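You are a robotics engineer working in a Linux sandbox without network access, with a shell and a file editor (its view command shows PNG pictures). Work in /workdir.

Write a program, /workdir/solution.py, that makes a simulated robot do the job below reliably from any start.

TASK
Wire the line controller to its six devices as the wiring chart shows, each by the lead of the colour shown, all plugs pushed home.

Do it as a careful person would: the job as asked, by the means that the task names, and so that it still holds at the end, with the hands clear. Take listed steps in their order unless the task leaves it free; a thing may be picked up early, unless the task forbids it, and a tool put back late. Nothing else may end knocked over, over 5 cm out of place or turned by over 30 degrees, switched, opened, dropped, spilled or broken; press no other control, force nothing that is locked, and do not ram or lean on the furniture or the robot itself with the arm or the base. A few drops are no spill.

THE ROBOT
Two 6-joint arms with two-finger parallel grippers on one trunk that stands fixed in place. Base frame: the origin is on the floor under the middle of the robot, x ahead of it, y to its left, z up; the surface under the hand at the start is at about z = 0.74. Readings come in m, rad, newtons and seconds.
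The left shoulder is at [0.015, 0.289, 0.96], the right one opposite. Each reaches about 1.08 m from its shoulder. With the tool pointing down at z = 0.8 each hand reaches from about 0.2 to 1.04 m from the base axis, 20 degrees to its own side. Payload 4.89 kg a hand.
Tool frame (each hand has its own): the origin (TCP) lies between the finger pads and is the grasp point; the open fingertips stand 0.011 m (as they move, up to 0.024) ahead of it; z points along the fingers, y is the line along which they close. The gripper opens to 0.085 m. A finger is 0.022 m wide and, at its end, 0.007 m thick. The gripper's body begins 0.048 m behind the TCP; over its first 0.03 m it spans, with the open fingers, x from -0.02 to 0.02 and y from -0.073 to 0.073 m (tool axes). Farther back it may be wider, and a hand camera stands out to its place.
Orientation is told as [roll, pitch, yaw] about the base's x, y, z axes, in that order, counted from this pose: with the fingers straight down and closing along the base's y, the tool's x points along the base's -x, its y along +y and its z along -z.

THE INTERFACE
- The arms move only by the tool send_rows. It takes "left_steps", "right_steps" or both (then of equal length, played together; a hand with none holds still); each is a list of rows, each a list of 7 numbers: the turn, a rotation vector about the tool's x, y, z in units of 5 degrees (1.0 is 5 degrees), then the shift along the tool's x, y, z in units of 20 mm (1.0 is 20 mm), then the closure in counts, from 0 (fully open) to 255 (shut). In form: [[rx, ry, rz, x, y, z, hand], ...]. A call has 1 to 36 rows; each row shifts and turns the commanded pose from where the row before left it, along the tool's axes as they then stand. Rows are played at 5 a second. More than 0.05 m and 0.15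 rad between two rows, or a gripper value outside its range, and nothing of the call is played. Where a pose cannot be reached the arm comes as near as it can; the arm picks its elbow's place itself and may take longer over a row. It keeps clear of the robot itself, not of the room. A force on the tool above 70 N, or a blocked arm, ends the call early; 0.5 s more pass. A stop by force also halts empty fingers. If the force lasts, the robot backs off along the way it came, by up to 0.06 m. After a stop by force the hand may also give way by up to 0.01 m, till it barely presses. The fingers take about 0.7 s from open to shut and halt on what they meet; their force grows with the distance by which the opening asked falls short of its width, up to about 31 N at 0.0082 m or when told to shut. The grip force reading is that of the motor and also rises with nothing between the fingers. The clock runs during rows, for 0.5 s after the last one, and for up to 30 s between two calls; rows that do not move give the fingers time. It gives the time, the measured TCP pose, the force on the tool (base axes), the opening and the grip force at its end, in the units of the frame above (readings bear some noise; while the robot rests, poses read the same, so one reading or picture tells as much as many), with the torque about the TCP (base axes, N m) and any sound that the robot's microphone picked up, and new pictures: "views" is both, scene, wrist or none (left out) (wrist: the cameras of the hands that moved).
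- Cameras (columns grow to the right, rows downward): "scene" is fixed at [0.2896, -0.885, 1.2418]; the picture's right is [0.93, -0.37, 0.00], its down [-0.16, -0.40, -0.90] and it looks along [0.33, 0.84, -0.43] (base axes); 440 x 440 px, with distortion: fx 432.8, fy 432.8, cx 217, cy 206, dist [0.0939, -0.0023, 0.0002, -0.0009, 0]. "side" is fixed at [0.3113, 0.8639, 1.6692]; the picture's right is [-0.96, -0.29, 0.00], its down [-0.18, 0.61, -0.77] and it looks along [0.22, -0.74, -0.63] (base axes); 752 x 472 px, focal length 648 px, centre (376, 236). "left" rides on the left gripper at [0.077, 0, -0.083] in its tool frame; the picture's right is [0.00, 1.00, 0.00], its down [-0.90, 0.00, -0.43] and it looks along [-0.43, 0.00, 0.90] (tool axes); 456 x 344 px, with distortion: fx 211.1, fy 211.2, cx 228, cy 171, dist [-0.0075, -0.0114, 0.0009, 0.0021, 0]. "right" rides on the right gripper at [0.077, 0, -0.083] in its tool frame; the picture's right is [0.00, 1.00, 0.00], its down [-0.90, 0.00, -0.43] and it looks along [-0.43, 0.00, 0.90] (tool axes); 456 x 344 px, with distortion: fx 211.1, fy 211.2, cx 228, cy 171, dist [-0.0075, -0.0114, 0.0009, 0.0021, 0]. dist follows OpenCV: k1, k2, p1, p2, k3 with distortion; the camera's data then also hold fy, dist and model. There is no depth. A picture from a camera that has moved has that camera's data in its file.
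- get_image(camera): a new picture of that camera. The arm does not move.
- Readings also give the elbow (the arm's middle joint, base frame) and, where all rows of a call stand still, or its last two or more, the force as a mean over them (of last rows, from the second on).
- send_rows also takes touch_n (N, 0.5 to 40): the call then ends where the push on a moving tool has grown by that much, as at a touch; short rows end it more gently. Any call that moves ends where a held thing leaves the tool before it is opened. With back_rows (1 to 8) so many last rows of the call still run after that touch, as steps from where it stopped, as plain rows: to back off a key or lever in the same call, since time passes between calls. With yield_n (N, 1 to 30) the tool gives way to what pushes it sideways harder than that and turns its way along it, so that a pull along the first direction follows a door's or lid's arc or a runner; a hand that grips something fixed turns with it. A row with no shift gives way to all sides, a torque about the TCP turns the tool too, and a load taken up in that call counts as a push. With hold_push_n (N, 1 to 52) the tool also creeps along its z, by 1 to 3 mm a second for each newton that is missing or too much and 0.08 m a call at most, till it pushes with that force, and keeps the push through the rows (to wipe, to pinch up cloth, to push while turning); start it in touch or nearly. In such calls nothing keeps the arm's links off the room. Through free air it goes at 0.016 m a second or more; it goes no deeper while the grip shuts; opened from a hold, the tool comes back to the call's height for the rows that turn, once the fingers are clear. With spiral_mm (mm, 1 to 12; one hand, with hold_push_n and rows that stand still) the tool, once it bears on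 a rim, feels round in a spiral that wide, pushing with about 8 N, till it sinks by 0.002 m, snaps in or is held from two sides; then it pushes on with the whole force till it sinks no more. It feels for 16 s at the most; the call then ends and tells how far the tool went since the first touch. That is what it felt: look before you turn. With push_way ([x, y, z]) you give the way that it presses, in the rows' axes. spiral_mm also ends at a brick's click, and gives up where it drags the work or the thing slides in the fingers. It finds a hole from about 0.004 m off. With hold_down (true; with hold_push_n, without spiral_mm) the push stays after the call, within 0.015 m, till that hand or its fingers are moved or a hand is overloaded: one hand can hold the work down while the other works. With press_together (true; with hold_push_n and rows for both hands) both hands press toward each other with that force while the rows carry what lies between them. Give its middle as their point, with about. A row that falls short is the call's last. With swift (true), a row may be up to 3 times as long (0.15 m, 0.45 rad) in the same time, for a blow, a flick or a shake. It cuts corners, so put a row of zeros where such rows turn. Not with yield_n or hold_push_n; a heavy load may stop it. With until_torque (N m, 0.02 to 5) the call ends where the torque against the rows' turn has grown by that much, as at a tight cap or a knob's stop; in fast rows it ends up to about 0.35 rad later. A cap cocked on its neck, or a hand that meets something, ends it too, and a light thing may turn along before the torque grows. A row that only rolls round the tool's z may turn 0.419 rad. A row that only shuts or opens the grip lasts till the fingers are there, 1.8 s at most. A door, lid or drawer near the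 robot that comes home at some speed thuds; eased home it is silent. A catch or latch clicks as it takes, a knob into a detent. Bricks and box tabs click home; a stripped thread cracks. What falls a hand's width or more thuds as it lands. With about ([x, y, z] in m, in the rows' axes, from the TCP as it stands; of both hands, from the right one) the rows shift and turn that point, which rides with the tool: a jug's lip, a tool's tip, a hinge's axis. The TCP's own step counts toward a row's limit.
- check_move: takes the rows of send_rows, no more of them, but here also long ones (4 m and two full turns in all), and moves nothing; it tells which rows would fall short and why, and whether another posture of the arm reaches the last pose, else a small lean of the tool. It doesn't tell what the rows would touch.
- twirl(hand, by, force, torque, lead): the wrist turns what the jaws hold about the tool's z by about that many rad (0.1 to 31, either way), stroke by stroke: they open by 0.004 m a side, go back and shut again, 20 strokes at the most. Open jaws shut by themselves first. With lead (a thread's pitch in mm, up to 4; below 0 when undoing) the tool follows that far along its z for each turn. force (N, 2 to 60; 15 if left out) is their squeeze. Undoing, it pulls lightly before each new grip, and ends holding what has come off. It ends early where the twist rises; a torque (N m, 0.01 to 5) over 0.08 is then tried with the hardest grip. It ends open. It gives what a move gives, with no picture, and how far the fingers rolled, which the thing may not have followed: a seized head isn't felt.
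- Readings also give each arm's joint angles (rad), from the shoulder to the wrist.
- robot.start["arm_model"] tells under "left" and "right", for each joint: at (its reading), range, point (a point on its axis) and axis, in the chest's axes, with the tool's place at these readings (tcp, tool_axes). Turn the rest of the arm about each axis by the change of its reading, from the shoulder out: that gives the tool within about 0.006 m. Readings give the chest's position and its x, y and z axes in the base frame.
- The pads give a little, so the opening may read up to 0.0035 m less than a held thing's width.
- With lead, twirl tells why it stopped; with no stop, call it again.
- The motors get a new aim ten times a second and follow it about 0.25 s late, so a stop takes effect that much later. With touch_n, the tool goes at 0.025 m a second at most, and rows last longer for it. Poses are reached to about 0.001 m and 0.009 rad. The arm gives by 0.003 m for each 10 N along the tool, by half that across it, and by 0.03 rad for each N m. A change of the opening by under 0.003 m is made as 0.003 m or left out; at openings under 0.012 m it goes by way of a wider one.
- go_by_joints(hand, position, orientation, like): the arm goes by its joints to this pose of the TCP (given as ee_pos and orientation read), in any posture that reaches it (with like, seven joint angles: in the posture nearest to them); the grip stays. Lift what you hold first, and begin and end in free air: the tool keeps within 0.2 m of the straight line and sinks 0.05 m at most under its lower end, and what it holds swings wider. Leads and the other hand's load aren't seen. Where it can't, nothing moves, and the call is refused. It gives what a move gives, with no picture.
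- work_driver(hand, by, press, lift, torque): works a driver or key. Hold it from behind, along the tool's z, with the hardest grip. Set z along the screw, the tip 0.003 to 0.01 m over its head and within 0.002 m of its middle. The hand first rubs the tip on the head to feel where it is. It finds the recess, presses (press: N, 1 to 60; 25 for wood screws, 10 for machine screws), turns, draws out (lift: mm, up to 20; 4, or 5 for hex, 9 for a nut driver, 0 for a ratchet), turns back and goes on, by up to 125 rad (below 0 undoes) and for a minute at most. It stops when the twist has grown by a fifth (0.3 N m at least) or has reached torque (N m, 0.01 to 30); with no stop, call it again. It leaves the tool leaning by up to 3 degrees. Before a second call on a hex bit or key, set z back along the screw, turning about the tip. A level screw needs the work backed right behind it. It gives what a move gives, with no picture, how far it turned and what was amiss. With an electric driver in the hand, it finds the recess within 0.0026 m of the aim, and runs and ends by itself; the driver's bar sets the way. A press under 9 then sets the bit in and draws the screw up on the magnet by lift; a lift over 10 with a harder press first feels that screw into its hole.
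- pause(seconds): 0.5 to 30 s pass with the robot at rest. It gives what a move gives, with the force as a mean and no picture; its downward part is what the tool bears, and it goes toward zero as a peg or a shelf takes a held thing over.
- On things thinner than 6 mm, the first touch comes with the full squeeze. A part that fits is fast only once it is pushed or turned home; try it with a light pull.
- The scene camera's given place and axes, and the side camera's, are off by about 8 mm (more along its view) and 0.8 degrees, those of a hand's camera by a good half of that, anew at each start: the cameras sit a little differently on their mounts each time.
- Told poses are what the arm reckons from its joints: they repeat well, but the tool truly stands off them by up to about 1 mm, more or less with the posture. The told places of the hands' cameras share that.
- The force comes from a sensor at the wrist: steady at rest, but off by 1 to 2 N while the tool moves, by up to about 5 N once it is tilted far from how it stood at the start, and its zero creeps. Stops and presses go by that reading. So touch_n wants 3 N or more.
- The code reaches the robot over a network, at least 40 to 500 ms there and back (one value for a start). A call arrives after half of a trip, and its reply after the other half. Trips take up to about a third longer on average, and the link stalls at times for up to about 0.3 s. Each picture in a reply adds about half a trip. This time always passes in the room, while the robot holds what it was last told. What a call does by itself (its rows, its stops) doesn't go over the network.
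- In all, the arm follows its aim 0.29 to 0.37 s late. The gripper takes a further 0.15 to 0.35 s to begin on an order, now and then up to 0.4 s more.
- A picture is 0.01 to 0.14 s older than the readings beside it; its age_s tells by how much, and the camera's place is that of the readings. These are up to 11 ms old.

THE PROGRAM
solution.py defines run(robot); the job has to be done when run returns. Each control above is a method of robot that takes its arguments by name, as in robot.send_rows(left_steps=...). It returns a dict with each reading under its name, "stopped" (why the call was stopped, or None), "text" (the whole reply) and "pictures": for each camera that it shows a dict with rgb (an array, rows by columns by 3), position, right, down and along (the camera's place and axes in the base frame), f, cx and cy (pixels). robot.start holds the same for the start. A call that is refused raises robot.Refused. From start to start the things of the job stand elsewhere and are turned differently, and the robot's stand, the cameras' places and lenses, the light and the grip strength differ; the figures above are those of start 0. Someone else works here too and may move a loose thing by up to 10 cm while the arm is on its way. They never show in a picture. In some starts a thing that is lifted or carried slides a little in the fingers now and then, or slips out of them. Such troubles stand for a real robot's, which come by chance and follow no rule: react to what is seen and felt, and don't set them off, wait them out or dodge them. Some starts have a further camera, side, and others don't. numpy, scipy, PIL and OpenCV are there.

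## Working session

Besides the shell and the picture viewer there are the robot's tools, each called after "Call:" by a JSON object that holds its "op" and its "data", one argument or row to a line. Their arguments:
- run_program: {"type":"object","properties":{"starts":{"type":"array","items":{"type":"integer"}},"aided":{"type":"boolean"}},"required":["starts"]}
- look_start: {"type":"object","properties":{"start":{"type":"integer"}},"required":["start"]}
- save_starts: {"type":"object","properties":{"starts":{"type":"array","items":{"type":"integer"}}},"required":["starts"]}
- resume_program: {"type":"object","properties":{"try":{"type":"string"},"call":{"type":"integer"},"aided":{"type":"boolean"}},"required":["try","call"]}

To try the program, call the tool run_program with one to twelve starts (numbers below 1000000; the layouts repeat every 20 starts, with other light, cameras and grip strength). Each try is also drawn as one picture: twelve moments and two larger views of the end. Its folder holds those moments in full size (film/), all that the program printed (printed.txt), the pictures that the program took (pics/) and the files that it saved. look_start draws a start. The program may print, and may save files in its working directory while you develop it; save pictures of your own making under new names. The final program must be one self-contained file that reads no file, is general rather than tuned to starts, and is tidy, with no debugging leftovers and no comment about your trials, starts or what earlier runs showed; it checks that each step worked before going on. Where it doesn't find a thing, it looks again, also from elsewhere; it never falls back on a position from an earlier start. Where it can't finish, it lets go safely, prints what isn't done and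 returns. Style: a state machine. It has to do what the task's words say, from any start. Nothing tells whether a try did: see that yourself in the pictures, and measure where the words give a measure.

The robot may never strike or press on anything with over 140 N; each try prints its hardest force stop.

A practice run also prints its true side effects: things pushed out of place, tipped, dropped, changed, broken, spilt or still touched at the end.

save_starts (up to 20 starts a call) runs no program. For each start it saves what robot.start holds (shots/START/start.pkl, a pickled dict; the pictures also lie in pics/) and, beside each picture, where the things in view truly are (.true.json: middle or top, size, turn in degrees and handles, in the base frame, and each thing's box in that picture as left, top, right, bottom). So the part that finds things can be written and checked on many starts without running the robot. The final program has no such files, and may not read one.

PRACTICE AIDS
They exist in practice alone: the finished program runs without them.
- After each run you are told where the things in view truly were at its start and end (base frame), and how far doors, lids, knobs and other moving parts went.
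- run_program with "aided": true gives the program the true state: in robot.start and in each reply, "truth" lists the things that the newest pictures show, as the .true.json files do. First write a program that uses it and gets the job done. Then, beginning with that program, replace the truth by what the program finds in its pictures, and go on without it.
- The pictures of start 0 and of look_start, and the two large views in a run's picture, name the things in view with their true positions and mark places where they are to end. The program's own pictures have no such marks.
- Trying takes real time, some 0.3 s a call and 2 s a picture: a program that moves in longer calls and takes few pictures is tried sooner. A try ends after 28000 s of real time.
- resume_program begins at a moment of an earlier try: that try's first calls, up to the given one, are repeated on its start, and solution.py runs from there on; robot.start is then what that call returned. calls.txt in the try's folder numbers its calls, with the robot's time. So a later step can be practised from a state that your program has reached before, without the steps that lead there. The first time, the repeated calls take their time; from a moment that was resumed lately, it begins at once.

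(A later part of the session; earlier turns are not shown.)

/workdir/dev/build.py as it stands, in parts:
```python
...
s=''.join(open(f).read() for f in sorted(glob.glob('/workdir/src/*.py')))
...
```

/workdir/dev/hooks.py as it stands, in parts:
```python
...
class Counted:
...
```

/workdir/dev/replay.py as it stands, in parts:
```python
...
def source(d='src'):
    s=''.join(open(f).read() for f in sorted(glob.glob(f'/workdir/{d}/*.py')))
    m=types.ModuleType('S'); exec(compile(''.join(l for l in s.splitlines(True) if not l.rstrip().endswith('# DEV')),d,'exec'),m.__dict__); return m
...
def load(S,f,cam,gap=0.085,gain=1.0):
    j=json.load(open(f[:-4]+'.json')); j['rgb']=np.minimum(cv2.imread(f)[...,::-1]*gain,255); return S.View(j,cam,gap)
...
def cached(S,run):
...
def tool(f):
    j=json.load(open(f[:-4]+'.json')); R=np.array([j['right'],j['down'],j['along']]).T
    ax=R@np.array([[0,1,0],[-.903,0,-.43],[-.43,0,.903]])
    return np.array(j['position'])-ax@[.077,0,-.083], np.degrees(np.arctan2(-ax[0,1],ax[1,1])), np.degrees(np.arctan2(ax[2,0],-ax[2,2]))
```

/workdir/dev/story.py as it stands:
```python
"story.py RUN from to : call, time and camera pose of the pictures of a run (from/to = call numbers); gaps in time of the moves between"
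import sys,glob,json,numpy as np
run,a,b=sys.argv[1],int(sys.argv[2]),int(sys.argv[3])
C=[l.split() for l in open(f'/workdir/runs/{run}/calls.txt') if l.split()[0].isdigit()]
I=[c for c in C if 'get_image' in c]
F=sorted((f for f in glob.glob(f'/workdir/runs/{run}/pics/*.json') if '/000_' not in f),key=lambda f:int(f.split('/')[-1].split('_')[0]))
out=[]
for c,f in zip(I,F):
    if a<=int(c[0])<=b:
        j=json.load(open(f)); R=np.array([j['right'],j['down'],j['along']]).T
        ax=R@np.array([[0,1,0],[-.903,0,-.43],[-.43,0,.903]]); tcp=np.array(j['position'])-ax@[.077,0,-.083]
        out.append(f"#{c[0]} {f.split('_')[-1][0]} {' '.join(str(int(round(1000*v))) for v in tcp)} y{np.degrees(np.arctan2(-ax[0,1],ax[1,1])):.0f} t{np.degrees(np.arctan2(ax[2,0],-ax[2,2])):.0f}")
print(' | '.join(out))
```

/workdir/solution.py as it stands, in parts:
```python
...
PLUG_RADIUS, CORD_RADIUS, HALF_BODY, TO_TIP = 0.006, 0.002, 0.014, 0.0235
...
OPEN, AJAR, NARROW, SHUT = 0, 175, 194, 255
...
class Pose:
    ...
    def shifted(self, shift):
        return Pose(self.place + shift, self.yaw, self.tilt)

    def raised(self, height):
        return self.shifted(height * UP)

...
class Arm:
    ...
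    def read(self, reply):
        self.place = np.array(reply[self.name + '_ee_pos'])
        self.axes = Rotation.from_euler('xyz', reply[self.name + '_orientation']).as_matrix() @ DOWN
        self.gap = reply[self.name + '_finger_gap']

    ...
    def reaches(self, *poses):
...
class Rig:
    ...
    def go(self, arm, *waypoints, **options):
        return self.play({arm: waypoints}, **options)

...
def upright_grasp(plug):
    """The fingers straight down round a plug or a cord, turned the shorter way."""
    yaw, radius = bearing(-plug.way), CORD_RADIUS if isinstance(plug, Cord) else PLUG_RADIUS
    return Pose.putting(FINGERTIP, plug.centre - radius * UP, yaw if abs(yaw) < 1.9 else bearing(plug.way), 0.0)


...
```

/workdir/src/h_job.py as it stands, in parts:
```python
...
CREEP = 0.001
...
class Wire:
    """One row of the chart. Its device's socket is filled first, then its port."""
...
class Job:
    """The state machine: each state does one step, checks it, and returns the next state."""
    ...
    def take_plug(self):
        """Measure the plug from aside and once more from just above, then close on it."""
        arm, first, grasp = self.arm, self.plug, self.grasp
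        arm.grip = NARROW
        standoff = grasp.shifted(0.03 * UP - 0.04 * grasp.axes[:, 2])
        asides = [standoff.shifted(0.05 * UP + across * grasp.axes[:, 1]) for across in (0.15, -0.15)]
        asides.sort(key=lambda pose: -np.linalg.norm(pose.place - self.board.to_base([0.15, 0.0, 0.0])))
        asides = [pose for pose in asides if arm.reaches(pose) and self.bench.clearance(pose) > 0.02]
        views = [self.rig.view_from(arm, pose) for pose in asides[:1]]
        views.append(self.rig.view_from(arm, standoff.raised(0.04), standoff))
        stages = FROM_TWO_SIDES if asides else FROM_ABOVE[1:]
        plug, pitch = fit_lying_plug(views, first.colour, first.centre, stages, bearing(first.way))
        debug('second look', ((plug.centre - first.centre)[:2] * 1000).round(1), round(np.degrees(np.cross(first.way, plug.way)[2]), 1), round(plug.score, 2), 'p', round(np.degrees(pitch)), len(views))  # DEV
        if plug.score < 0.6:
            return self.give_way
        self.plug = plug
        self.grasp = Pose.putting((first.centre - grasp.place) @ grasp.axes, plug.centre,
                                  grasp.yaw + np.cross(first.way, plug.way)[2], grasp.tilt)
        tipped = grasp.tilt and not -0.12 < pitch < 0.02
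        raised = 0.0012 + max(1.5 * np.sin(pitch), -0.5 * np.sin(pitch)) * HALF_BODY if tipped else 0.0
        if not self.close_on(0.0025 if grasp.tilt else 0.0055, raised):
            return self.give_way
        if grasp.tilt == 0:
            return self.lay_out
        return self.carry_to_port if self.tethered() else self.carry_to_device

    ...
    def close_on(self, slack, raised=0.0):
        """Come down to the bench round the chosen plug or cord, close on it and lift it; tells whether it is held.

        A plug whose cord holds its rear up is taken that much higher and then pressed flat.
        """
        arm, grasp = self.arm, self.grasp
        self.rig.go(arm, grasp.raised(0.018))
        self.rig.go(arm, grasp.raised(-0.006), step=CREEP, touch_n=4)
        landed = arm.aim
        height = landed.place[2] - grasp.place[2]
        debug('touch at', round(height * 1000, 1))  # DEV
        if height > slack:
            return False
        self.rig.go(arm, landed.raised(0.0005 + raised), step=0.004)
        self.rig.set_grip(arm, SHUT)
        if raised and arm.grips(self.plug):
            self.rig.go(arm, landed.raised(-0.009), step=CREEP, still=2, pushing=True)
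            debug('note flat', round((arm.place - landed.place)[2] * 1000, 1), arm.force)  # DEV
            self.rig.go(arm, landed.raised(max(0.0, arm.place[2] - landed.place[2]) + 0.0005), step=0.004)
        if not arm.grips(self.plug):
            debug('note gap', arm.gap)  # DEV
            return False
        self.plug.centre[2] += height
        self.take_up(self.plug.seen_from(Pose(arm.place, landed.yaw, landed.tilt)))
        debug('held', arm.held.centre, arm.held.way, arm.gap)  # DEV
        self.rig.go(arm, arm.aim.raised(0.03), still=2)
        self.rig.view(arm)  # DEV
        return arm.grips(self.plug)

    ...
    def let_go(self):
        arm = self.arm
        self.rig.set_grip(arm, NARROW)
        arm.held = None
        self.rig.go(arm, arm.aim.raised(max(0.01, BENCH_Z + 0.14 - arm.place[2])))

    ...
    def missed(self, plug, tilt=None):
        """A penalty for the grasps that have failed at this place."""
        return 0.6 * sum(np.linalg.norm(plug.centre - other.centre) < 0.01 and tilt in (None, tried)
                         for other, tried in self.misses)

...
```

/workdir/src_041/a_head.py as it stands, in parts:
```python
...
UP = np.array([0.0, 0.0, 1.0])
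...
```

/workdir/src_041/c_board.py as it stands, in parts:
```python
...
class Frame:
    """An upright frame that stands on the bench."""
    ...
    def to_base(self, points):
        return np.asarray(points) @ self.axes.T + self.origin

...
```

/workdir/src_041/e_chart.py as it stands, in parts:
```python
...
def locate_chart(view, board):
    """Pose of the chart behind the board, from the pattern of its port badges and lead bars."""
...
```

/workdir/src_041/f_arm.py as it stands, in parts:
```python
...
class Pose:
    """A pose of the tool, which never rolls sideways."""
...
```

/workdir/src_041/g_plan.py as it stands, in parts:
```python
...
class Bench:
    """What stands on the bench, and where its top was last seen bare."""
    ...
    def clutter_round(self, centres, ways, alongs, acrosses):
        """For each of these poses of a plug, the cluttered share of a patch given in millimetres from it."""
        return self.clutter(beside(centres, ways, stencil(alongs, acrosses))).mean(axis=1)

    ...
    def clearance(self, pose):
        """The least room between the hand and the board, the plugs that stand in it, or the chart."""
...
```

```bash
cd /workdir; python dev/story.py 042_start723 27 900 | sed 's/ t-0/ t0/g' | tr '|' '\n' | awk '{n=substr($1,2)+0; if(n<60||n>395) printf "%s|", $0}' | cut -c1-4200
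```

```text
#27 r 780 -117 1032 y-0 t-49 | #29 l 717 135 986 y0 t8 | #30 r 717 -407 987 y0 t9 | #32 l 517 135 986 y0 t8 | #33 r 518 -407 987 y0 t9 | #36 r 548 -292 891 y2 t11 | #38 r 502 -412 885 y4 t0 | #40 r 491 -263 836 y4 t0 | #55 l 579 1 889 y-26 t11 | #57 l 599 158 884 y-27 t0 | #59 l 532 24 833 y-27 t0 | #403 r 632 -322 891 y9 t12 | #405 r 602 -234 891 y14 t12 | #407 r 481 -138 885 y28 t0 | #409 r 552 -269 836 y28 t0 | #415 r 602 -237 890 y13 t12 | #417 r 569 -393 886 y6 t0 | #419 r 552 -243 835 y6 t0 | #425 r 695 -768 892 y-16 t11 | #427 r 637 -229 889 y20 t12 | #429 r 637 -386 887 y19 t0 | #431 r 587 -244 834 y19 t0 | #439 r 604 -241 891 y6 t11 | #441 r 472 -147 885 y33 t0 | #443 r 555 -273 836 y33 t0 | #449 r 604 -239 891 y13 t12 | #451 r 586 -397 886 y13 t0 | #453 r 552 -249 835 y13 t0 | #459 r 644 -233 890 y12 t12 | #461 r 476 -145 886 y31 t0 | #463 r 554 -272 836 y31 t0 | #469 r 643 -233 890 y13 t12 | #471 r 622 -390 886 y12 t0 | #473 r 590 -243 835 y12 t0 | #479 r 603 -241 891 y13 t12 | #481 r 585 -396 885 y13 t0 | #483 r 551 -249 835 y13 t0 | #489 r 633 -221 891 y30 t12 | #491 r 477 -145 886 y31 t0 | #493 r 554 -272 835 y31 t0 | #499 r 643 -234 890 y12 t12 | #501 r 623 -390 886 y12 t0 | #503 r 591 -243 835 y12 t0 | #509 r 604 -240 891 y13 t12 | #511 r 586 -395 886 y13 t0 | #513 r 551 -250 835 y13 t0 | #519 r 634 -223 890 y28 t12 | #521 r 478 -144 887 y30 t0 | #523 r 554 -272 835 y30 t0 | #529 r 644 -238 890 y8 t12 | #531 r 628 -389 886 y14 t0 | #533 r 590 -242 836 y14 t0 | #539 r 603 -239 891 y13 t12 | #541 r 585 -396 886 y13 t0 | #543 r 551 -250 835 y13 t0 | #549 r 633 -222 889 y29 t12 | #551 r 629 -389 886 y15 t0 | #553 r 590 -243 836 y15 t0 | #559 r 603 -241 891 y13 t12 | #561 r 586 -396 885 y13 t0 | #563 r 552 -249 835 y13 t0 | #569 r 633 -223 890 y28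 t11 | #571 r 628 -389 886 y14 t0 | #573 r 591 -243 836 y14 t0 | #579 l 672 80 985 y0 t8 | #580 r 673 -460 987 y0 t9 | #582 l 473 81 986 y-0 t8 | #583 r 473 -460 987 y0 t9 | #586 r 643 -234 890 y10 t12 | #588 r 521 -110 886 y26 t0 | #590 r 588 -245 836 y26 t0 | #596 r 603 -241 891 y13 t12 | #598 r 586 -396 886 y13 t0 | #600 r 551 -250 835 y13 t0 | #606 r 633 -223 891 y28 t12 | #608 r 515 -114 886 y28 t0 | #610 r 585 -246 835 y28 t0 | #616 l 733 65 985 y-0 t9 | #617 r 733 -474 987 y0 t8 | #619 l 534 67 985 y-0 t9 | #620 r 532 -475 986 y-0 t8 | #623 r 639 -222 892 y25 t11 | #625 r 624 -389 885 y13 t0 | #627 r 592 -243 835 y13 t0 | #633 r 604 -240 891 y13 t12 | #635 r 586 -395 885 y13 t0 | #637 r 551 -249 836 y13 t0 | #643 r 612 -136 926 y-0 t-54 | #645 r 618 -193 926 y17 t-54 | #647 r 634 -245 926 y34 t-55 | #649 r 617 -82 926 y-17 t-54 | #651 r 635 -29 926 y-34 t-54 | #653 r 645 -137 955 y0 t-40 | #655 r 648 -182 954 y17 t-40 | #657 r 661 -226 955 y34 t-40 | #659 r 648 -91 953 y-17 t-40 | #661 r 661 -47 954 y-34 t-40 | #663 r 683 -137 974 y-0 t-26 | #665 r 685 -171 973 y17 t-26 | #667 r 693 -205 973 y34 t-26 | #669 r 684 -102 973 y-17 t-26 | #671 r 693 -69 973 y-34 t-26|
```

```bash
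cd /workdir && python dev/pic.py 3 1.0 042_start723:30f,405f,409f,419f,431f,633f; python - <<'E'
C=[l.split() for l in open('/workdir/runs/042_start723/calls.txt')]
def show(a,b):
    print(' '.join(f"{c[0]}{'i' if 'image' in c[-1] else ''}:{float(c[1])-float(p[1]):.1f}" for p,c in zip(C[a-1:b],C[a:b])))
show(402,460); show(572,616)
E
```

```text
403i:0.2 404:2.0 405i:0.2 406:2.2 407i:0.2 408:2.4 409i:0.2 410:1.4 411:3.1 412:1.6 413:1.4 414:2.0 415i:0.3 416:2.2 417i:0.2 418:2.3 419i:0.3 420:1.3 421:2.8 422:1.6 423:1.4 424:4.6 425i:0.2 426:4.8 427i:0.3 428:2.1 429i:0.3 430:2.3 431i:0.2 432:1.4 433:3.7 434:1.1 435:2.0 436:2.8 437:1.4 438:1.8 439i:0.2 440:2.2 441i:0.2 442:2.3 443i:0.2 444:1.5 445:2.6 446:1.6 447:1.4 448:1.8 449i:0.3 450:2.2 451i:0.2 452:2.3 453i:0.3 454:1.3 455:2.8 456:1.6 457:1.4 458:2.4 459i:0.2 460:2.4
573i:0.2 574:1.5 575:2.4 576:1.6 577:1.0 578:4.0 579i:0.3 580i:0.3 581:2.4 582i:0.2 583i:0.4 584:3.3 585:3.0 586i:0.3 587:2.1 588i:0.2 589:2.4 590i:0.2 591:1.4 592:1.5 593:1.6 594:1.2 595:1.6 596i:0.2 597:2.2 598i:0.2 599:2.3 600i:0.3 601:1.4 602:2.7 603:1.6 604:1.4 605:1.8 606i:0.2 607:2.2 608i:0.2 609:2.3 610i:0.3 611:1.5 612:2.4 613:1.6 614:1.0 615:4.2 616i:0.2
```

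View /workdir/tmp/m.png

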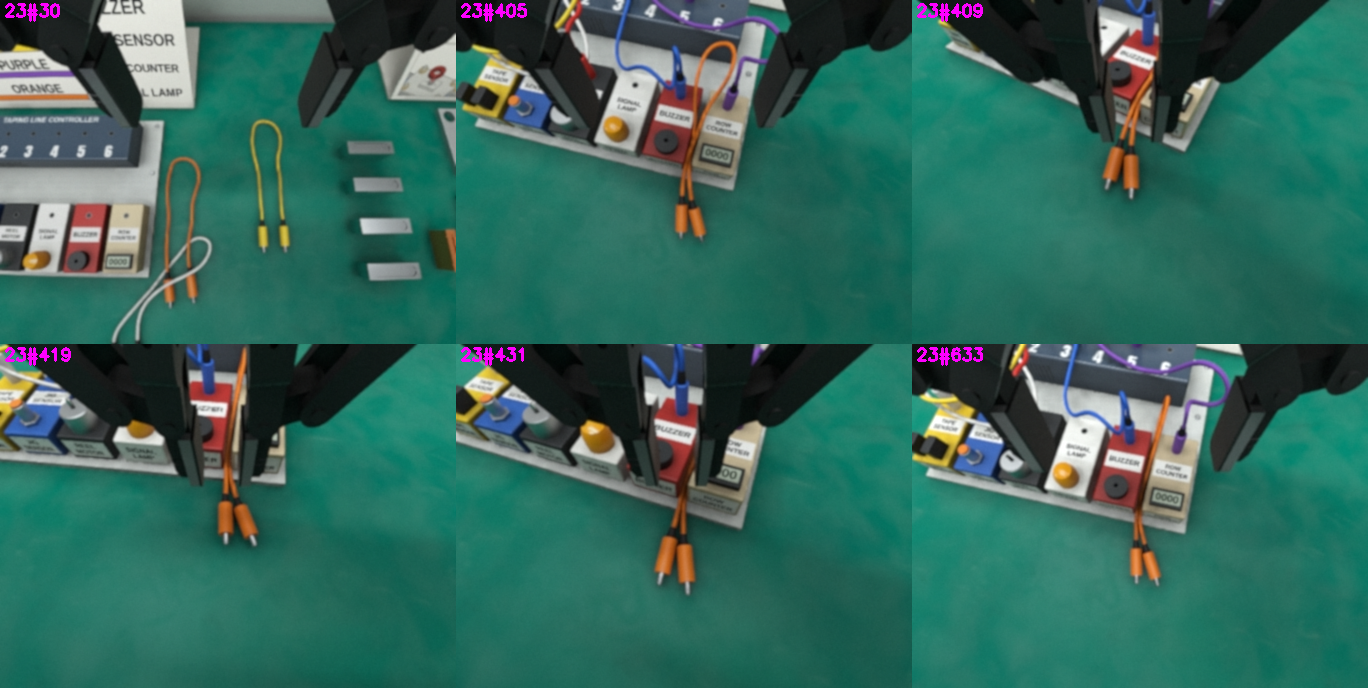

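```bash
cd /workdir; python dev/story.py 042_start724 34 900 | sed 's/ t-0/ t0/g' | tr '|' '\n' | awk '{z=$5+0; if(z<872 || z>900) printf "%s %s %s %s %s %s|", $1,$2,$3,$4,$6,$7}' | cut -c1-3000
```

```text
#40 r 474 29 y38 t0|#59 l 445 129 y-28 t0|#78 r 444 -62 y-12 t45|#88 r 603 -74 y34 t-45|#108 r 455 9 y-60 t45|#116 r 749 -14 y90 t-45|#136 r 694 -352 y11 t45|#146 r 603 31 y34 t-45|#158 r 602 32 y34 t-45|#171 r 370 -128 y-90 t45|#184 r 602 31 y34 t-45|#196 r 603 32 y34 t-45|#209 r 435 -187 y-86 t45|#222 r 603 32 y34 t-45|#234 r 603 33 y34 t-45|#247 r 415 -60 y-110 t45|#260 r 603 32 y34 t-45|#272 r 603 32 y34 t-45|#285 r 348 -49 y-96 t45|#298 r 603 33 y34 t-45|#310 r 603 32 y34 t-45|#323 r 315 -102 y83 t45|#335 r 603 32 y34 t-45|#347 r 603 32 y34 t-45|#359 r 603 32 y34 t-45|#371 r 602 32 y34 t-45|#385 l 429 57 y49 t0|#403 l 415 108 y-14 t45|#413 l 603 66 y-34 t-45|#436 r 431 -38 y27 t0|#453 r 419 44 y-4 t45|#461 r 749 -55 y90 t-45|#482 l 395 196 y-17 t45|#492 l 604 -147 y-34 t-45|#513 r 425 -280 y27 t0|#530 r 405 -163 y-0 t45|#538 r 749 -95 y90 t-45|#558 r 719 -431 y-4 t45|#568 r 600 -13 y17 t-45|#588 r 461 82 y7 t45|#596 r 749 -134 y90 t-45|#617 l 529 101 y-1 t0|#636 r 392 -107 y-89 t45|#649 r 602 -233 y34 t-45|#669 r 431 -42 y-23 t0|#686 r 423 -200 y14 t45|#694 r 748 -175 y90 t-45|#706 r 749 -174 y90 t-45|#718 r 749 -174 y90 t-45|#736 l 674 117 y0 t9|#737 r 674 -423 y-0 t9|#739 l 474 117 y0 t9|#740 r 473 -421 y-0 t9|#749 r 468 -233 y-38 t0|#765 l 674 117 y0 t8|#766 r 674 -423 y0 t9|#768 l 475 117 y0 t8|#769 r 473 -422 y0 t9|#776 r 430 -438 y88 t45|#786 r 599 -118 y17 t-45|#804 l 674 116 y0 t8|#805 r 674 -422 y-0 t9|#807 l 474 116 y0 t8|#808 r 473 -422 y-0 t9|#815 l 599 174 y0 t9|#816 r 599 -364 y0 t9|#818 l 399 174 y0 t9|#819 r 398 -365 y0 t9|#826 r 425 22 y-35 t45|#834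 r 749 -214 y90 t-45|#850 r 561 -82 y0 t-54|#852 r 567 -138 y17 t-54|#854 r 584 -190 y34 t-54|#856 r 567 -27 y-17 t-54|#858 r 584 26 y-34 t-54|#860 r 595 -82 y-0 t-40|
```

```bash
cd /workdir && python dev/pic.py 3 1.0 042_start724:146c,158c,222c,310c,371c,413c; python - <<'E'
C=[l.split() for l in open('/workdir/runs/042_start724/calls.txt')]
def show(a,b):
    print(' '.join(f"{c[0]}{'i' if 'image' in c[-1] else ''}:{float(c[1])-float(p[1]):.1f}" for p,c in zip(C[a-1:b],C[a:b])))
show(145,172); show(334,380)
E
```

```text
146i:0.2 147:1.4 148:3.2 149:5.4 150:2.4 151:1.4 152:3.8 153:3.8 154:3.9 155:2.2 156:2.4 157:1.6 158i:0.2 159:3.5 160:6.6 161:5.8 162:2.8 163:1.0 164:2.0 165:1.4 166:2.2 167i:0.2 168:2.3 169i:0.2 170:2.3 171i:0.2 172:1.3
335i:0.2 336:1.5 337:3.1 338:4.6 339:2.4 340:1.4 341:3.8 342:3.8 343:3.8 344:2.2 345:2.5 346:1.6 347i:0.1 348:1.5 349:2.7 350:4.8 351:2.4 352:1.4 353:3.8 354:3.8 355:3.8 356:2.2 357:2.5 358:1.6 359i:0.1 360:1.5 361:3.2 362:4.6 363:2.5 364:1.4 365:3.8 366:3.8 367:3.8 368:2.2 369:2.4 370:1.6 371i:0.1 372:3.5 373:7.2 374:5.9 375:3.7 376:1.0 377:2.0 378:1.4 379:4.6 380:4.6
```

View /workdir/tmp/m.png

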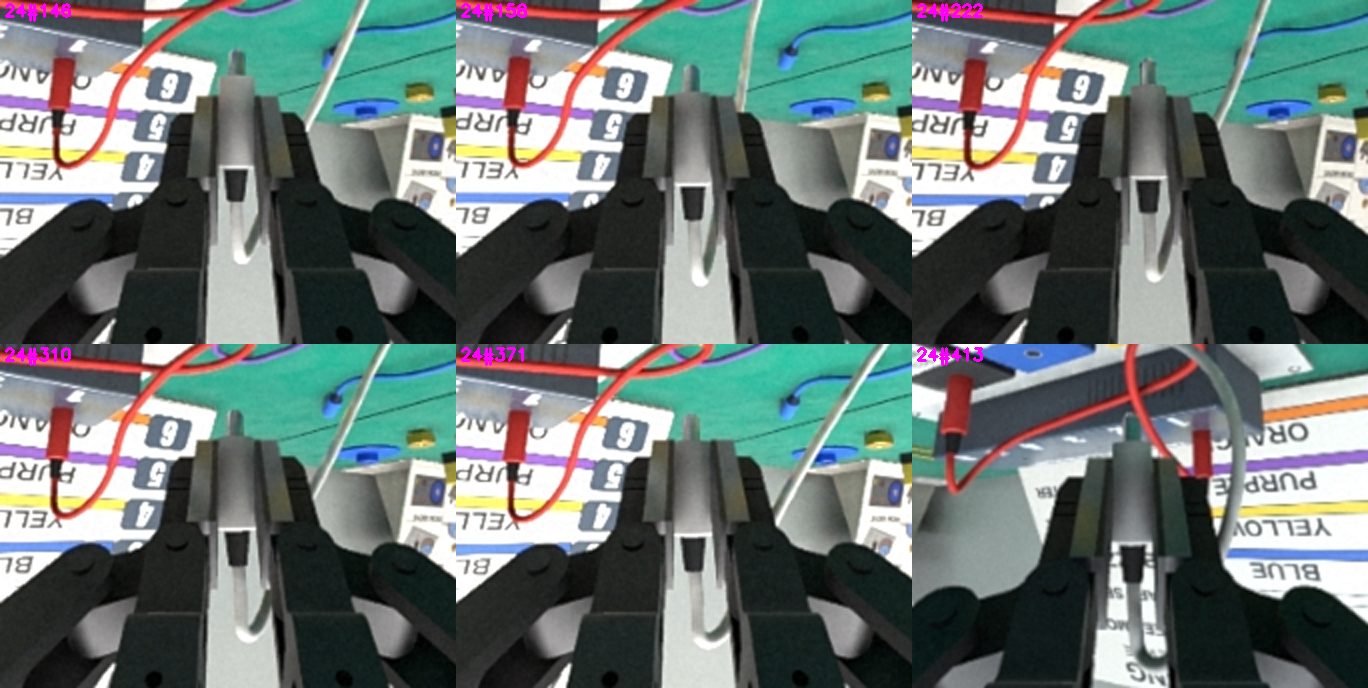

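```bash
cd /workdir; cat dev/hooks.py dev/replay.py; grep -n "def find_plug" -A48 src/h_job.py | grep -n DEV; python dev/story.py 042_start723 380 404
```

```text
import pickle, time, io, base64, zlib, traceback, os
np.set_printoptions(suppress=True, linewidth=200, precision=4)
LOG, CLOCK, CALLS = [], [0.0], [0]
PEEK = __PEEK__
RESUME = __RESUME__
LOGF = open('log.txt', 'w')
def debug(*a): print(f'[{CLOCK[0]:.0f}]', *a, file=LOGF, flush=True)
class Counted:
    def __init__(self, robot): self._r = robot
    def __getattr__(self, name):
        f = getattr(self._r, name)
        if name in ('start', 'Refused'): return f
        def call(**k):
            CALLS[0] += 1
            r = f(**k); CLOCK[0] = r.get('clock', CLOCK[0])
            return r
        return call
def trace(rig, moves, reply):
    extra = [l for l in reply['text'].split('\n') if l and not l.startswith(('left', 'right', 'clock', 'chest'))]
    for arm in moves:
        print(f"   #{CALLS[0]} {reply['clock']:.1f} {arm.name[0]} {arm.place} y{np.degrees(arm.aim.yaw):.0f} t{np.degrees(arm.aim.tilt):.0f} e{((arm.place - arm.aim.place) * 1000).round(1)} F{arm.force} g{arm.gap}", (reply['stopped'] or '')[:60], [e[:300] for e in extra if not e.startswith('stop')] or '', file=LOGF, flush=True)
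def keep(rig, arm, reply):
    picture = dict(reply['pictures'][arm.name])
    entry = dict(arm=arm.name, picture=picture, gap=arm.gap, mount=arm.camera.mount, balance=arm.camera.balance, level=arm.camera.level, clock=CLOCK[0], place=arm.place, axes=arm.axes,
                 held=arm.held and (arm.held.colour, arm.held.centre, arm.held.way), board=arm.board and [*arm.board.origin, arm.board.yaw], truth=reply.get('truth'), call=CALLS[0])
    LOG.append(entry)
    debug('view', CALLS[0])
def peek(job, name):
    if PEEK:
        cam = 'side' if 'side' in job.rig.robot.start.get('pictures', {}) else 'scene'
        r = job.rig.robot.get_image(camera=cam)
        debug('peek', name, CALLS[0])
class P(pickle.Pickler):
    def persistent_id(self, obj):
        if isinstance(obj, type) and obj.__module__ == Job.__module__ and globals().get(obj.__name__) is obj: return obj.__name__
        if isinstance(obj, Counted): return 'ROBOT'
        if isinstance(obj, View): return 'NONE'
class U(pickle.Unpickler):
    def persistent_load(self, key): return None if key == 'NONE' else globals()[key]
STATES = {}
def note_state(job, state):
    debug('==', state.__name__, job.wire and job.wire.colour, job.arm and job.arm.name, 'call', CALLS[0])
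    if job.bench is not None and state.__name__ in ('find_plug', 'line_up', 'unplug', 'finish', 'inspect', 'plan_work', 'carry_to_device', 'carry_to_port', 'lay_out'):
        buf = io.BytesIO(); P(buf).dump((job, state.__name__)); STATES.setdefault(CALLS[0], zlib.compress(buf.getvalue(), 1))
def begin(robot):
    global ROBOT, RESUME
    ROBOT = Counted(robot)
    if RESUME:
        RESUME = min(RESUME, key=lambda r: abs(r[2] - robot.start['clock']))
        CALLS[0] = RESUME[0]
        job, name = U(io.BytesIO(zlib.decompress(base64.b64decode(RESUME[1])))).load()
        for w in job.wires: w.__dict__.setdefault('failures', 0); w.__dict__.setdefault('layings', [])
        job.__dict__.setdefault('rises', None); job.__dict__.setdefault('reseated', [])
        return job, getattr(job, name)
    job = Job(ROBOT)
    return job, job.find_board
def dump(job):
    pickle.dump(LOG, open('log.pkl', 'wb')); pickle.dump(STATES, open('states.pkl', 'wb'))
    print('END', round(CLOCK[0]), 'filled', sorted(job.bench.filled) if job.bench else None, 'looks', [w.looks for w in job.wires])
def note_press(job, depth, rest):
    arm, seat = job.arm, job.seat
    debug('press', job.socket(), round(depth, 4), 'tip', ((arm.place - seat.place) @ turn_z(seat.yaw) * 1000).round(1), 'F', ((arm.force - rest) @ turn_z(seat.yaw)).round(1), 'snap' in job.rig.sounds)
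"replay(run) rebuilds cameras and views of any run from its saved pictures, with the code in src/"
import sys,glob,json,cv2,types,numpy as np
def source(d='src'):
    s=''.join(open(f).read() for f in sorted(glob.glob(f'/workdir/{d}/*.py')))
    m=types.ModuleType('S'); exec(compile(''.join(l for l in s.splitlines(True) if not l.rstrip().endswith('# DEV')),d,'exec'),m.__dict__); return m
def pictures(run):
    C=[l.split() for l in open(f'/workdir/runs/{run}/calls.txt') if l.split()[0].isdigit()]
    I=[int(c[0]) for c in C if 'get_image' in c]
    F=sorted((f for f in glob.glob(f'/workdir/runs/{run}/pics/*.png') if '/000_' not in f),key=lambda f:int(f.split('/')[-1].split('_')[0]))
    return [(n,f.split('_')[-1][:-4],f) for n,f in zip(I,F)]
def load(S,f,cam,gap=0.085,gain=1.0):
    j=json.load(open(f[:-4]+'.json')); j['rgb']=np.minimum(cv2.imread(f)[...,::-1]*gain,255); return S.View(j,cam,gap)
def replay(S,run,gain=1.0):
    P=pictures(run); cams={'left':S.Camera(),'right':S.Camera()}; boards={}; bviews={}
    board=S.spot_board([load(S,f,cams[h],gain=gain) for _,h,f in P[:2]]); k=2
    for name,cam in cams.items():
        views=[];b=None
        while b is None and P[k][1]==name and len(views)<9:
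            views.append(load(S,P[k][2],cam,gain=gain)); k+=1
            if len(views)>4: b=S.calibrate(views,board)
        if b is None: raise RuntimeError('no calibration '+name)
        while name=='left' and P[k][1]=='left': k+=1
        board=boards[name]=b; bviews[name]=views; S.balance_colours(views,board)
    return cams,boards,bviews,P[k:]
def cached(S,run):
    import os,pickle
    fn=f'/workdir/tmp/cal_{run}.pkl'
    if not os.path.exists(fn):
        cams,boards,bv,P=replay(S,run)
        pickle.dump(({h:c.__dict__ for h,c in cams.items()},{h:[*b.origin,b.yaw] for h,b in boards.items()},P),open(fn,'wb'))
    c,b,P=pickle.load(open(fn,'rb')); cams={h:S.Camera() for h in c}
    for h in c: cams[h].__dict__.update(c[h])
    return cams,{h:S.Frame(*v) for h,v in b.items()},P
def tool(f):
    j=json.load(open(f[:-4]+'.json')); R=np.array([j['right'],j['down'],j['along']]).T
    ax=R@np.array([[0,1,0],[-.903,0,-.43],[-.43,0,.903]])
    return np.array(j['position'])-ax@[.077,0,-.083], np.degrees(np.arctan2(-ax[0,1],ax[1,1])), np.degrees(np.arctan2(ax[2,0],-ax[2,2]))
15:126-        debug('option', [(type(p).__name__, round(g.tilt, 1), round(float(c), 2)) for c, p, g in sorted(options, key=lambda o: o[0])[:4]])  # DEV
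34:145-        debug('second look', ((plug.centre - first.centre)[:2] * 1000).round(1), round(np.degrees(np.cross(first.way, plug.way)[2]), 1), round(plug.score, 2), 'p', round(np.degrees(pitch)), len(views))  # DEV
#387 r 799 -229 870 y90 t-45 | #403 r 632 -322 891 y9 t12
```

```bash
cd /workdir && cat > dev/mk723.py <<'E'
"mk723.py RUN CALL NFILLED -> dev/x_state.py : a begin() that rebuilds the Job of a final-build run at a call, from its saved pictures"
import sys; sys.path.insert(0,'/workdir/dev')
from replay import *
run,call,n=sys.argv[1],int(sys.argv[2]),int(sys.argv[3])
S=source(); cams,boards,P=cached(S,run); b=boards['right']
chart=S.locate_chart(load(S,P[0][2],cams['right']),b)
open('/workdir/dev/x_state.py','w').write(f'''

def begin(robot):
    global ROBOT
    start = dict(robot.start); start['chest position'] = [0, 0, 0.96]
    start['arm_model'] = {{'left': {{'point': [[0.06, 0.42, 0]]}}, 'right': {{'point': [[0.06, -0.42, 0]]}}}}
    class R:
        def __getattr__(s, k): return start if k == 'start' else getattr(robot, k)
    ROBOT = Counted(R()); CALLS[0] = {call}
    job = Job(ROBOT)
    for arm, (mount, balance, level, board) in zip(job.arms, {[(c.mount.tolist(), c.balance.tolist(), c.level, [*map(float,boards[h].origin), float(boards[h].yaw)]) for h,c in cams.items()]}):
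        arm.camera.mount, arm.camera.balance, arm.camera.level, arm.board = np.array(mount), np.float32(balance), level, Frame(*board)
    job.board, job.arm = arm.board, arm
    job.bench = Bench(job.board, Frame(*{[*map(float,chart.origin), float(chart.yaw)]}))
    job.wires = [Wire(k, *row) for k, row in enumerate(zip('red white blue yellow purple orange'.split(), (2, 0, 4, 1, 5, 3)))]
    for w in job.wires[:{n}]: job.bench.filled |= {{w.device, w.port}}
    return job, job.next_plug
''')
bench=S.Bench(b,chart); bench.filled={0,1,2,4,5,6,7,8,9,10}
for x,y,yaw in ((.591,-.243,14),(.585,-.246,28),(.590,-.243,12),(.552,-.249,13),(.587,-.244,19)):
    print(x,y,yaw,round(bench.clearance(S.Pose([x,y,.764],np.radians(yaw),0)),4))
E
python dev/mk723.py 042_start723 403 5; python - <<'E'
import pickle; s=pickle.load(open('/workdir/shots/0/start.pkl','rb')); print(s['arm_model']['left']['point'][0], s['chest position'])
E
grep -h "option" runs/0{27,30}_*/log.txt | wc -l; grep -n "def close_on" -A30 src/h_job.py | grep DEV; grep -h "landed\|touch" runs/030_start304/log.txt | head -3
```

```text
0.591 -0.243 14 -0.0099
0.585 -0.246 28 -0.0104
0.59 -0.243 12 -0.0092
0.552 -0.249 13 0.0205
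0.587 -0.244 19 -0.0097
[0.06, 0.42, 0.0] [0.0002, -0.0001, 0.96]
416
445-        debug('touch at', round(height * 1000, 1))  # DEV
452-            debug('note flat', round((arm.place - landed.place)[2] * 1000, 1), arm.force)  # DEV
455-            debug('note gap', arm.gap)  # DEV
459-        debug('held', arm.held.centre, arm.held.way, arm.gap)  # DEV
461-        self.rig.view(arm)  # DEV
[75] touch at -0.0
[115] touch at 0.2
[163] touch at -0.8
```

```bash
cd /workdir && python - <<'E'
import sys,os; sys.path.insert(0,'/workdir/dev')
from replay import *
S=source(); out=[]
for fn in sorted(glob.glob('tmp/cal_*.pkl')):
    run=fn[8:-4]
    if run.endswith('723'): continue
    cams,boards,P=cached(S,run); b=boards['right']; bench=S.Bench(b,S.Frame(*b.to_base([.25,0,0]),b.yaw))
    for n,h,f in P:
        p,yaw,tilt=tool(f)
        if abs(tilt)<2 and abs(p[2]-.835)<.004: out.append((round(float(bench.clearance(S.Pose([*p[:2],.764],np.radians(yaw),0))),4),run[-3:],n))
print(len(out),sorted(out)[:8])
E
grep -n "def take_plug" -B22 -A48 src/h_job.py | grep -v "^[0-9]*-$" | sed -n '12,80p' | cut -c1-150 | grep -n "DEV\|give_way\|options" | head -20
```

```text
189 [(-0.0101, '405', 458), (-0.0101, '405', 470), (-0.01, '312', 511), (-0.0087, '577', 497), (-0.003, '528', 492), (-0.0026, '408', 435), (0.0007, '312', 378), (0.0009, '552', 773)]
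2:124-        options = [(cost + self.missed(thing, grasp.tilt) + 30 * max(0.0, -self.bench.clearance(grasp)), thing, grasp)
4:126-        debug('option', [(type(p).__name__, round(g.tilt, 1), round(float(c), 2)) for c, p, g in sorted(options, key=lambda o: o[0])[:4]])  # DEV
5:127-        if not options:
8:130-        _, self.plug, self.grasp = min(options, key=lambda option: option[0])
24:147-            return self.give_way
31:154-            return self.give_way
38:162-        return self.lay_out if self.close_on(0.002) else self.give_way
39:164-    def give_way(self):
```

```bash
cd /workdir && python - <<'E'
p='src/h_job.py'; s=open(p).read()
def sub(a,b,n=1):
    global s
    assert s.count(a)==n,(a,s.count(a)); s=s.replace(a,b)
sub("""        if not self.close_on(0.0025 if grasp.tilt else 0.0055, raised):
            return self.give_way
""","""        if not self.close_on(0.0025 if grasp.tilt else 0.0055, raised):
            return self.free_plug if self.missed(plug) else self.give_way
""")
sub("""    def give_way(self):
""",'''    def free_plug(self):
        """The fingers have again found no room round a plug: press their shut tips on it, and draw it clear."""
        arm, top = self.arm, upright_grasp(self.plug).raised(2 * PLUG_RADIUS)
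        shifts = [shift for shift in (0.05 * self.plug.way, -0.05 * self.plug.way)
                  if all(arm.reaches(pose) and self.bench.clearance(pose) > 0 for pose in (top, top.shifted(shift)))]
        if shifts:
            self.let_go()
            arm.grip = SHUT
            self.rig.go(arm, top.raised(0.07), top.raised(0.012), still=2)
            if self.rig.go(arm, top.raised(-0.006), step=CREEP, touch_n=4):
                pressing = arm.aim.raised(-0.002)
                self.rig.go(arm, pressing, pressing.shifted(shifts[0]), step=0.005, still=2, pushing=True)
                self.rig.go(arm, arm.aim.raised(0.02), step=0.01)
        return self.give_way

    def give_way(self):
''')
sub("""        self.rig.go(arm, grasp.raised(0.018))
        self.rig.go(arm, grasp.raised(-0.006), step=CREEP""","""        self.rig.go(arm, grasp.raised(0.018 if self.bench.clearance(grasp) > 0 else 0.062))
        self.rig.go(arm, grasp.raised(-0.006), step=CREEP""")
open(p,'w').write(s)
E
python dev/build.py dev +dev/x_state.py
```

```text
1661 lines
```

Call:
{"op": "resume_program", "data": {
  "try": "042_start723",
  "call": 403
}}

```text
start 723: the program ran to its end; ended at 1673 s after 403 calls; force stops 0; side effects: none; picture: runs/043_start723/film.png
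truly, at the start (base frame, m): red lead middle [0.659, 0.11, 0.743]; red plug middle [0.545, 0.116, 0.746], turned -85.0 degrees; red plug middle [0.548, 0.084, 0.746], turned -85.0 degrees; white lead middle [0.587, -0.321, 0.746]; white plug middle [0.491, -0.261, 0.746], turned -84.0 degrees; white plug middle [0.495, -0.293, 0.746], turned -84.0 degrees; blue lead middle [0.617, 0.039, 0.743]; blue plug middle [0.532, 0.023, 0.746], turned -117.0 degrees; blue plug middle [0.518, -0.005, 0.746], turned -117.0 degrees; yellow lead middle [0.766, -0.476, 0.743]; yellow plug middle [0.652, -0.462, 0.746], turned -89.0 degrees; yellow plug middle [0.653, -0.494, 0.746], turned -89.0 degrees; purple lead middle [0.716, 0.209, 0.743]; purple plug middle [0.602, 0.195, 0.746], turned -75.0 degrees; purple plug middle [0.61, 0.164, 0.746], turned -75.0 degrees; orange lead middle [0.695, -0.336, 0.743]
truly, at the end (base frame, m): red lead middle [0.779, -0.054, 0.812]; red plug middle [0.679, -0.108, 0.788], turned -121.0 degrees; red plug middle [0.799, -0.035, 0.802], turned 81.0 degrees; white lead middle [0.709, -0.055, 0.807]; white plug middle [0.679, -0.002, 0.788], turned -100.0 degrees; white plug middle [0.799, -0.075, 0.802], turned -173.0 degrees; blue lead middle [0.732, -0.156, 0.804]; blue plug middle [0.679, -0.214, 0.788], turned -108.0 degrees; blue plug middle [0.799, -0.115, 0.802], turned 172.0 degrees; yellow lead middle [0.711, -0.071, 0.823]; yellow plug middle [0.679, -0.055, 0.788], turned -76.0 degrees; yellow plug middle [0.799, -0.155, 0.802], turned 159.0 degrees; purple lead middle [0.749, -0.221, 0.822]; purple plug middle [0.799, -0.195, 0.802], turned -178.0 degrees; purple plug middle [0.679, -0.267, 0.788], turned -114.0 degrees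; orange lead middle [0.767, -0.165, 0.843]
12 of 12 plugs have snapped home and are seen in their sockets
END 1672 filled [0, 1, 2, 3, 4, 5, 6, 7, 8, 9, 10, 11] looks [0, 0, 0, 0, 0, 23]
```

```bash
cd /workdir; grep "==\|touch at" runs/043_start723/log.txt | grep -v next_plug | awk '{if($2=="==") printf "%s@%s ", $3,$NF; else printf "(%s) ", $4}' | sed 's/find_plug@[0-9]* //g; s/give_way@[0-9]* //g' | cut -c1-1500; echo; grep -A9 -m1 "== free_plug" runs/043_start723/log.txt | cut -c1-170
```

```text
take_plug@412 (8.7) take_plug@422 (11.0) take_plug@432 (5.6) take_plug@445 (10.6) free_plug@451 take_plug@461 (11.1) free_plug@467 take_plug@477 (5.4) free_plug@486 take_plug@490 (11.3) free_plug@496 take_plug@506 (5.6) free_plug@513 take_plug@517 (5.4) free_plug@526 take_plug@530 (11.3) free_plug@536 take_plug@546 (10.6) free_plug@552 take_plug@562 (11.3) free_plug@568 take_plug@578 (5.3) free_plug@587 take_plug@595 (10.6) free_plug@601 take_plug@611 (10.3) free_plug@617 take_plug@627 (10.6) free_plug@633 take_plug@643 (11.3) free_plug@649 take_plug@659 (-0.4) free_plug@667 take_plug@675 (4.2) lay_out@685 take_plug@694 (-0.4) carry_to_device@704 line_up@708 sweep@710 push_in@714 press_home@717 leave_plug@723 take_plug@727 (-0.2) lay_out@737 take_plug@745 (-0.4) carry_to_port@757 line_up@758 sweep@760 push_in@764 press_home@767 leave_plug@773 inspect@775 finish@805 

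[990] == free_plug orange right call 451
   #452 991.5 r [ 0.5526 -0.2642  0.7751] y23 t0 e[0. 0. 0.] F[ 0.2 -0.4  1.5] g0.0209  
   #453 993.0 r [ 0.5524 -0.2644  0.8802] y23 t0 e[-0.2 -0.2  0.2] F[ 0.3 -0.1  0.7] g0.0209  
   #454 994.8 r [ 0.5519 -0.2613  0.7884] y23 t0 e[ 0.3  0.4 -0.1] F[ 0.3 -0.1  0.8] g0.0  
   #455 998.8 r [ 0.5524 -0.2615  0.7757] y23 t0 e[0.8 0.2 5.2] F[0.6 0.4 1.7] g0.0 stopped in row 16 (right hand): the force on the tool change 
   #456 1002.4 r [ 0.5063 -0.2807  0.7735] y23 t0 e[-0.1  0.5 -0.2] F[1.7 0.5 0.7] g0.0  
   #457 1003.8 r [ 0.5064 -0.2809  0.7934] y23 t0 e[-0.   0.3 -0.3] F[-0.2 -0.3  0.1] g0.0  
[1004] == give_way orange right call 457
   #458 1006.0 r [ 0.5064 -0.2808  0.7935] y23 t0 e[0.  0.1 0.1] F[-0.1 -0.1  0.2] g0.02  
   #459 1007.3 r [ 0.5063 -0.2807  0.8796] y23 t0 e[-0.1  0.1 -0.4] F[ 0.7 -0.6  0.6] g0.02  
```

```bash
cd /workdir && grep "view" runs/043_start723/log.txt | awk '{printf "%s ",$3}' | cut -c1-700; echo; python - <<'E'
import pickle,cv2,numpy as np
L={e['call']:e for e in pickle.load(open('/workdir/runs/043_start723/log.pkl','rb'))}
ims=[]
for c in (449,465,494,550,647,663,679,694):
    c=min(L,key=lambda k:abs(k-c)) if c not in L else c
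    im=np.ascontiguousarray(L[c]['picture']['rgb'][::-1,::-1,::-1][60:260,138:318]); im=cv2.resize(im,None,fx=1.6,fy=1.6,interpolation=cv2.INTER_CUBIC); cv2.putText(im,str(c),(4,16),0,.55,(255,0,255),2); ims.append(im)
cv2.imwrite('/workdir/tmp/m.png',np.vstack([np.hstack(ims[:4]),np.hstack(ims[4:])]))
E
```

```text
405 406 408 409 412 414 416 422 424 426 432 434 436 443 445 447 449 461 463 465 477 479 481 490 492 494 506 508 510 517 519 521 530 532 534 546 548 550 562 564 566 578 580 582 595 597 599 611 613 615 627 629 631 643 645 647 659 661 663 675 677 679 685 694 696 698 704 710 714 727 729 731 737 745 747 749 757 760 764 777 779 781 783 785 787 789 791 793 795 797 799 801 803 805 
```

View /workdir/tmp/m.png

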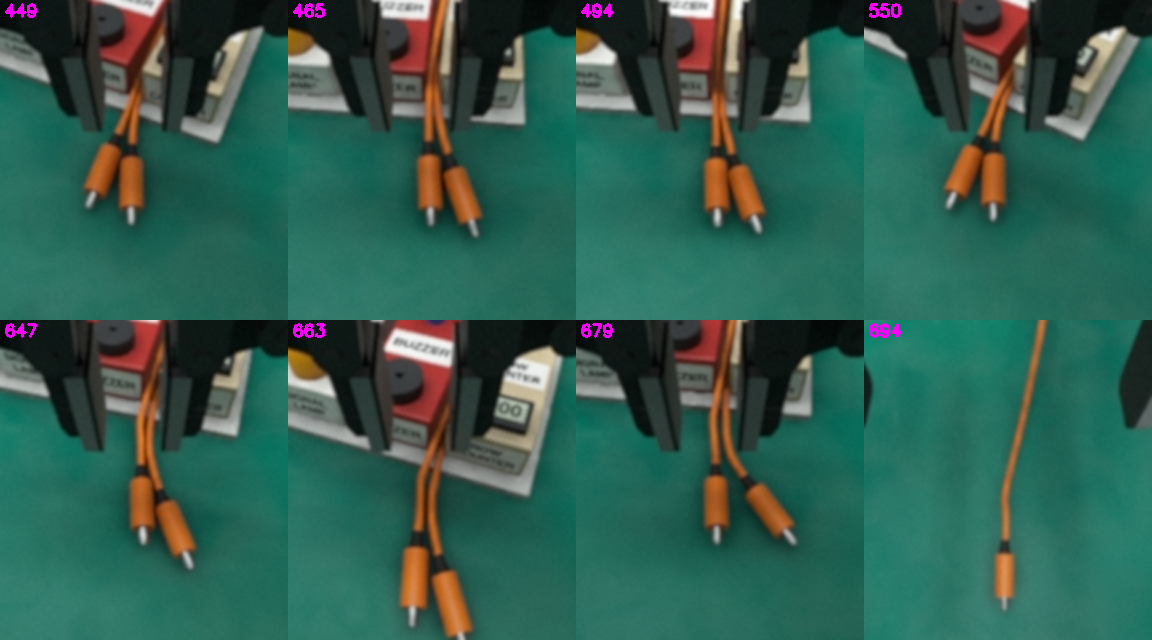

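```bash
cd /workdir && python - <<'E'
p='src/h_job.py'; s=open(p).read()
a=s.index("    def free_plug(self):"); b=s.index("    def give_way(self):")
s=s[:a]+'''    def free_plug(self):
        """The fingers have again found no room round a plug: push it clear, end on, with their shut tips."""
        arm, plug = self.arm, self.plug
        side = min((1, -1), key=lambda side: self.bench.clutter_round(plug.centre, plug.way, range(-12, 13, 4),
                                                                      (9 * side, 12 * side))[0])
        over = upright_grasp(plug).shifted(0.003 * side * np.cross(UP, plug.way) + 0.0085 * UP)
        for way in (plug.way, -plug.way):
            start, end = over.shifted(-0.028 * way), over.shifted(0.028 * way)
            if arm.reaches(start, end) and min(map(self.bench.clearance, (start, end))) > -0.005:
                self.let_go()
                arm.grip = SHUT
                self.rig.go(arm, start.raised(0.06), still=2)
                self.rig.go(arm, start, step=CREEP, touch_n=4)
                self.rig.go(arm, arm.aim.shifted(end.place - start.place), step=2 * CREEP, touch_n=8)
                self.rig.go(arm, arm.aim.raised(0.06))
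                break
        return self.give_way

'''+s[b:]
open(p,'w').write(s)
E
python dev/build.py dev +dev/x_state.py
```

```text
1664 lines
```

Call:
{"op": "resume_program", "data": {
  "try": "042_start723",
  "call": 403
}}

```text
start 723: the program ran to its end; ended at 1221 s after 161 calls; force stops 0; side effects: none; picture: runs/044_start723/film.png
truly, at the start (base frame, m): red lead middle [0.659, 0.11, 0.743]; red plug middle [0.545, 0.116, 0.746], turned -85.0 degrees; red plug middle [0.548, 0.084, 0.746], turned -85.0 degrees; white lead middle [0.587, -0.321, 0.746]; white plug middle [0.491, -0.261, 0.746], turned -84.0 degrees; white plug middle [0.495, -0.293, 0.746], turned -84.0 degrees; blue lead middle [0.617, 0.039, 0.743]; blue plug middle [0.532, 0.023, 0.746], turned -117.0 degrees; blue plug middle [0.518, -0.005, 0.746], turned -117.0 degrees; yellow lead middle [0.766, -0.476, 0.743]; yellow plug middle [0.652, -0.462, 0.746], turned -89.0 degrees; yellow plug middle [0.653, -0.494, 0.746], turned -89.0 degrees; purple lead middle [0.716, 0.209, 0.743]; purple plug middle [0.602, 0.195, 0.746], turned -75.0 degrees; purple plug middle [0.61, 0.164, 0.746], turned -75.0 degrees; orange lead middle [0.695, -0.336, 0.743]
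truly, at the end (base frame, m): red lead middle [0.779, -0.054, 0.812]; red plug middle [0.679, -0.108, 0.788], turned -121.0 degrees; red plug middle [0.799, -0.035, 0.802], turned 81.0 degrees; white lead middle [0.708, -0.055, 0.807]; white plug middle [0.679, -0.002, 0.788], turned -100.0 degrees; white plug middle [0.799, -0.075, 0.802], turned -173.0 degrees; blue lead middle [0.731, -0.158, 0.804]; blue plug middle [0.679, -0.214, 0.788], turned -108.0 degrees; blue plug middle [0.799, -0.115, 0.802], turned 172.0 degrees; yellow lead middle [0.713, -0.07, 0.823]; yellow plug middle [0.679, -0.055, 0.788], turned -76.0 degrees; yellow plug middle [0.799, -0.155, 0.802], turned 159.0 degrees; purple lead middle [0.748, -0.221, 0.822]; purple plug middle [0.799, -0.195, 0.802], turned -178.0 degrees; purple plug middle [0.679, -0.267, 0.788], turned -114.0 degrees; orange lead middle [0.768, -0.163, 0.84]
12 of 12 plugs have snapped home and are seen in their sockets
END 1221 filled [0, 1, 2, 3, 4, 5, 6, 7, 8, 9, 10, 11] looks [0, 0, 0, 0, 0, 8]
```

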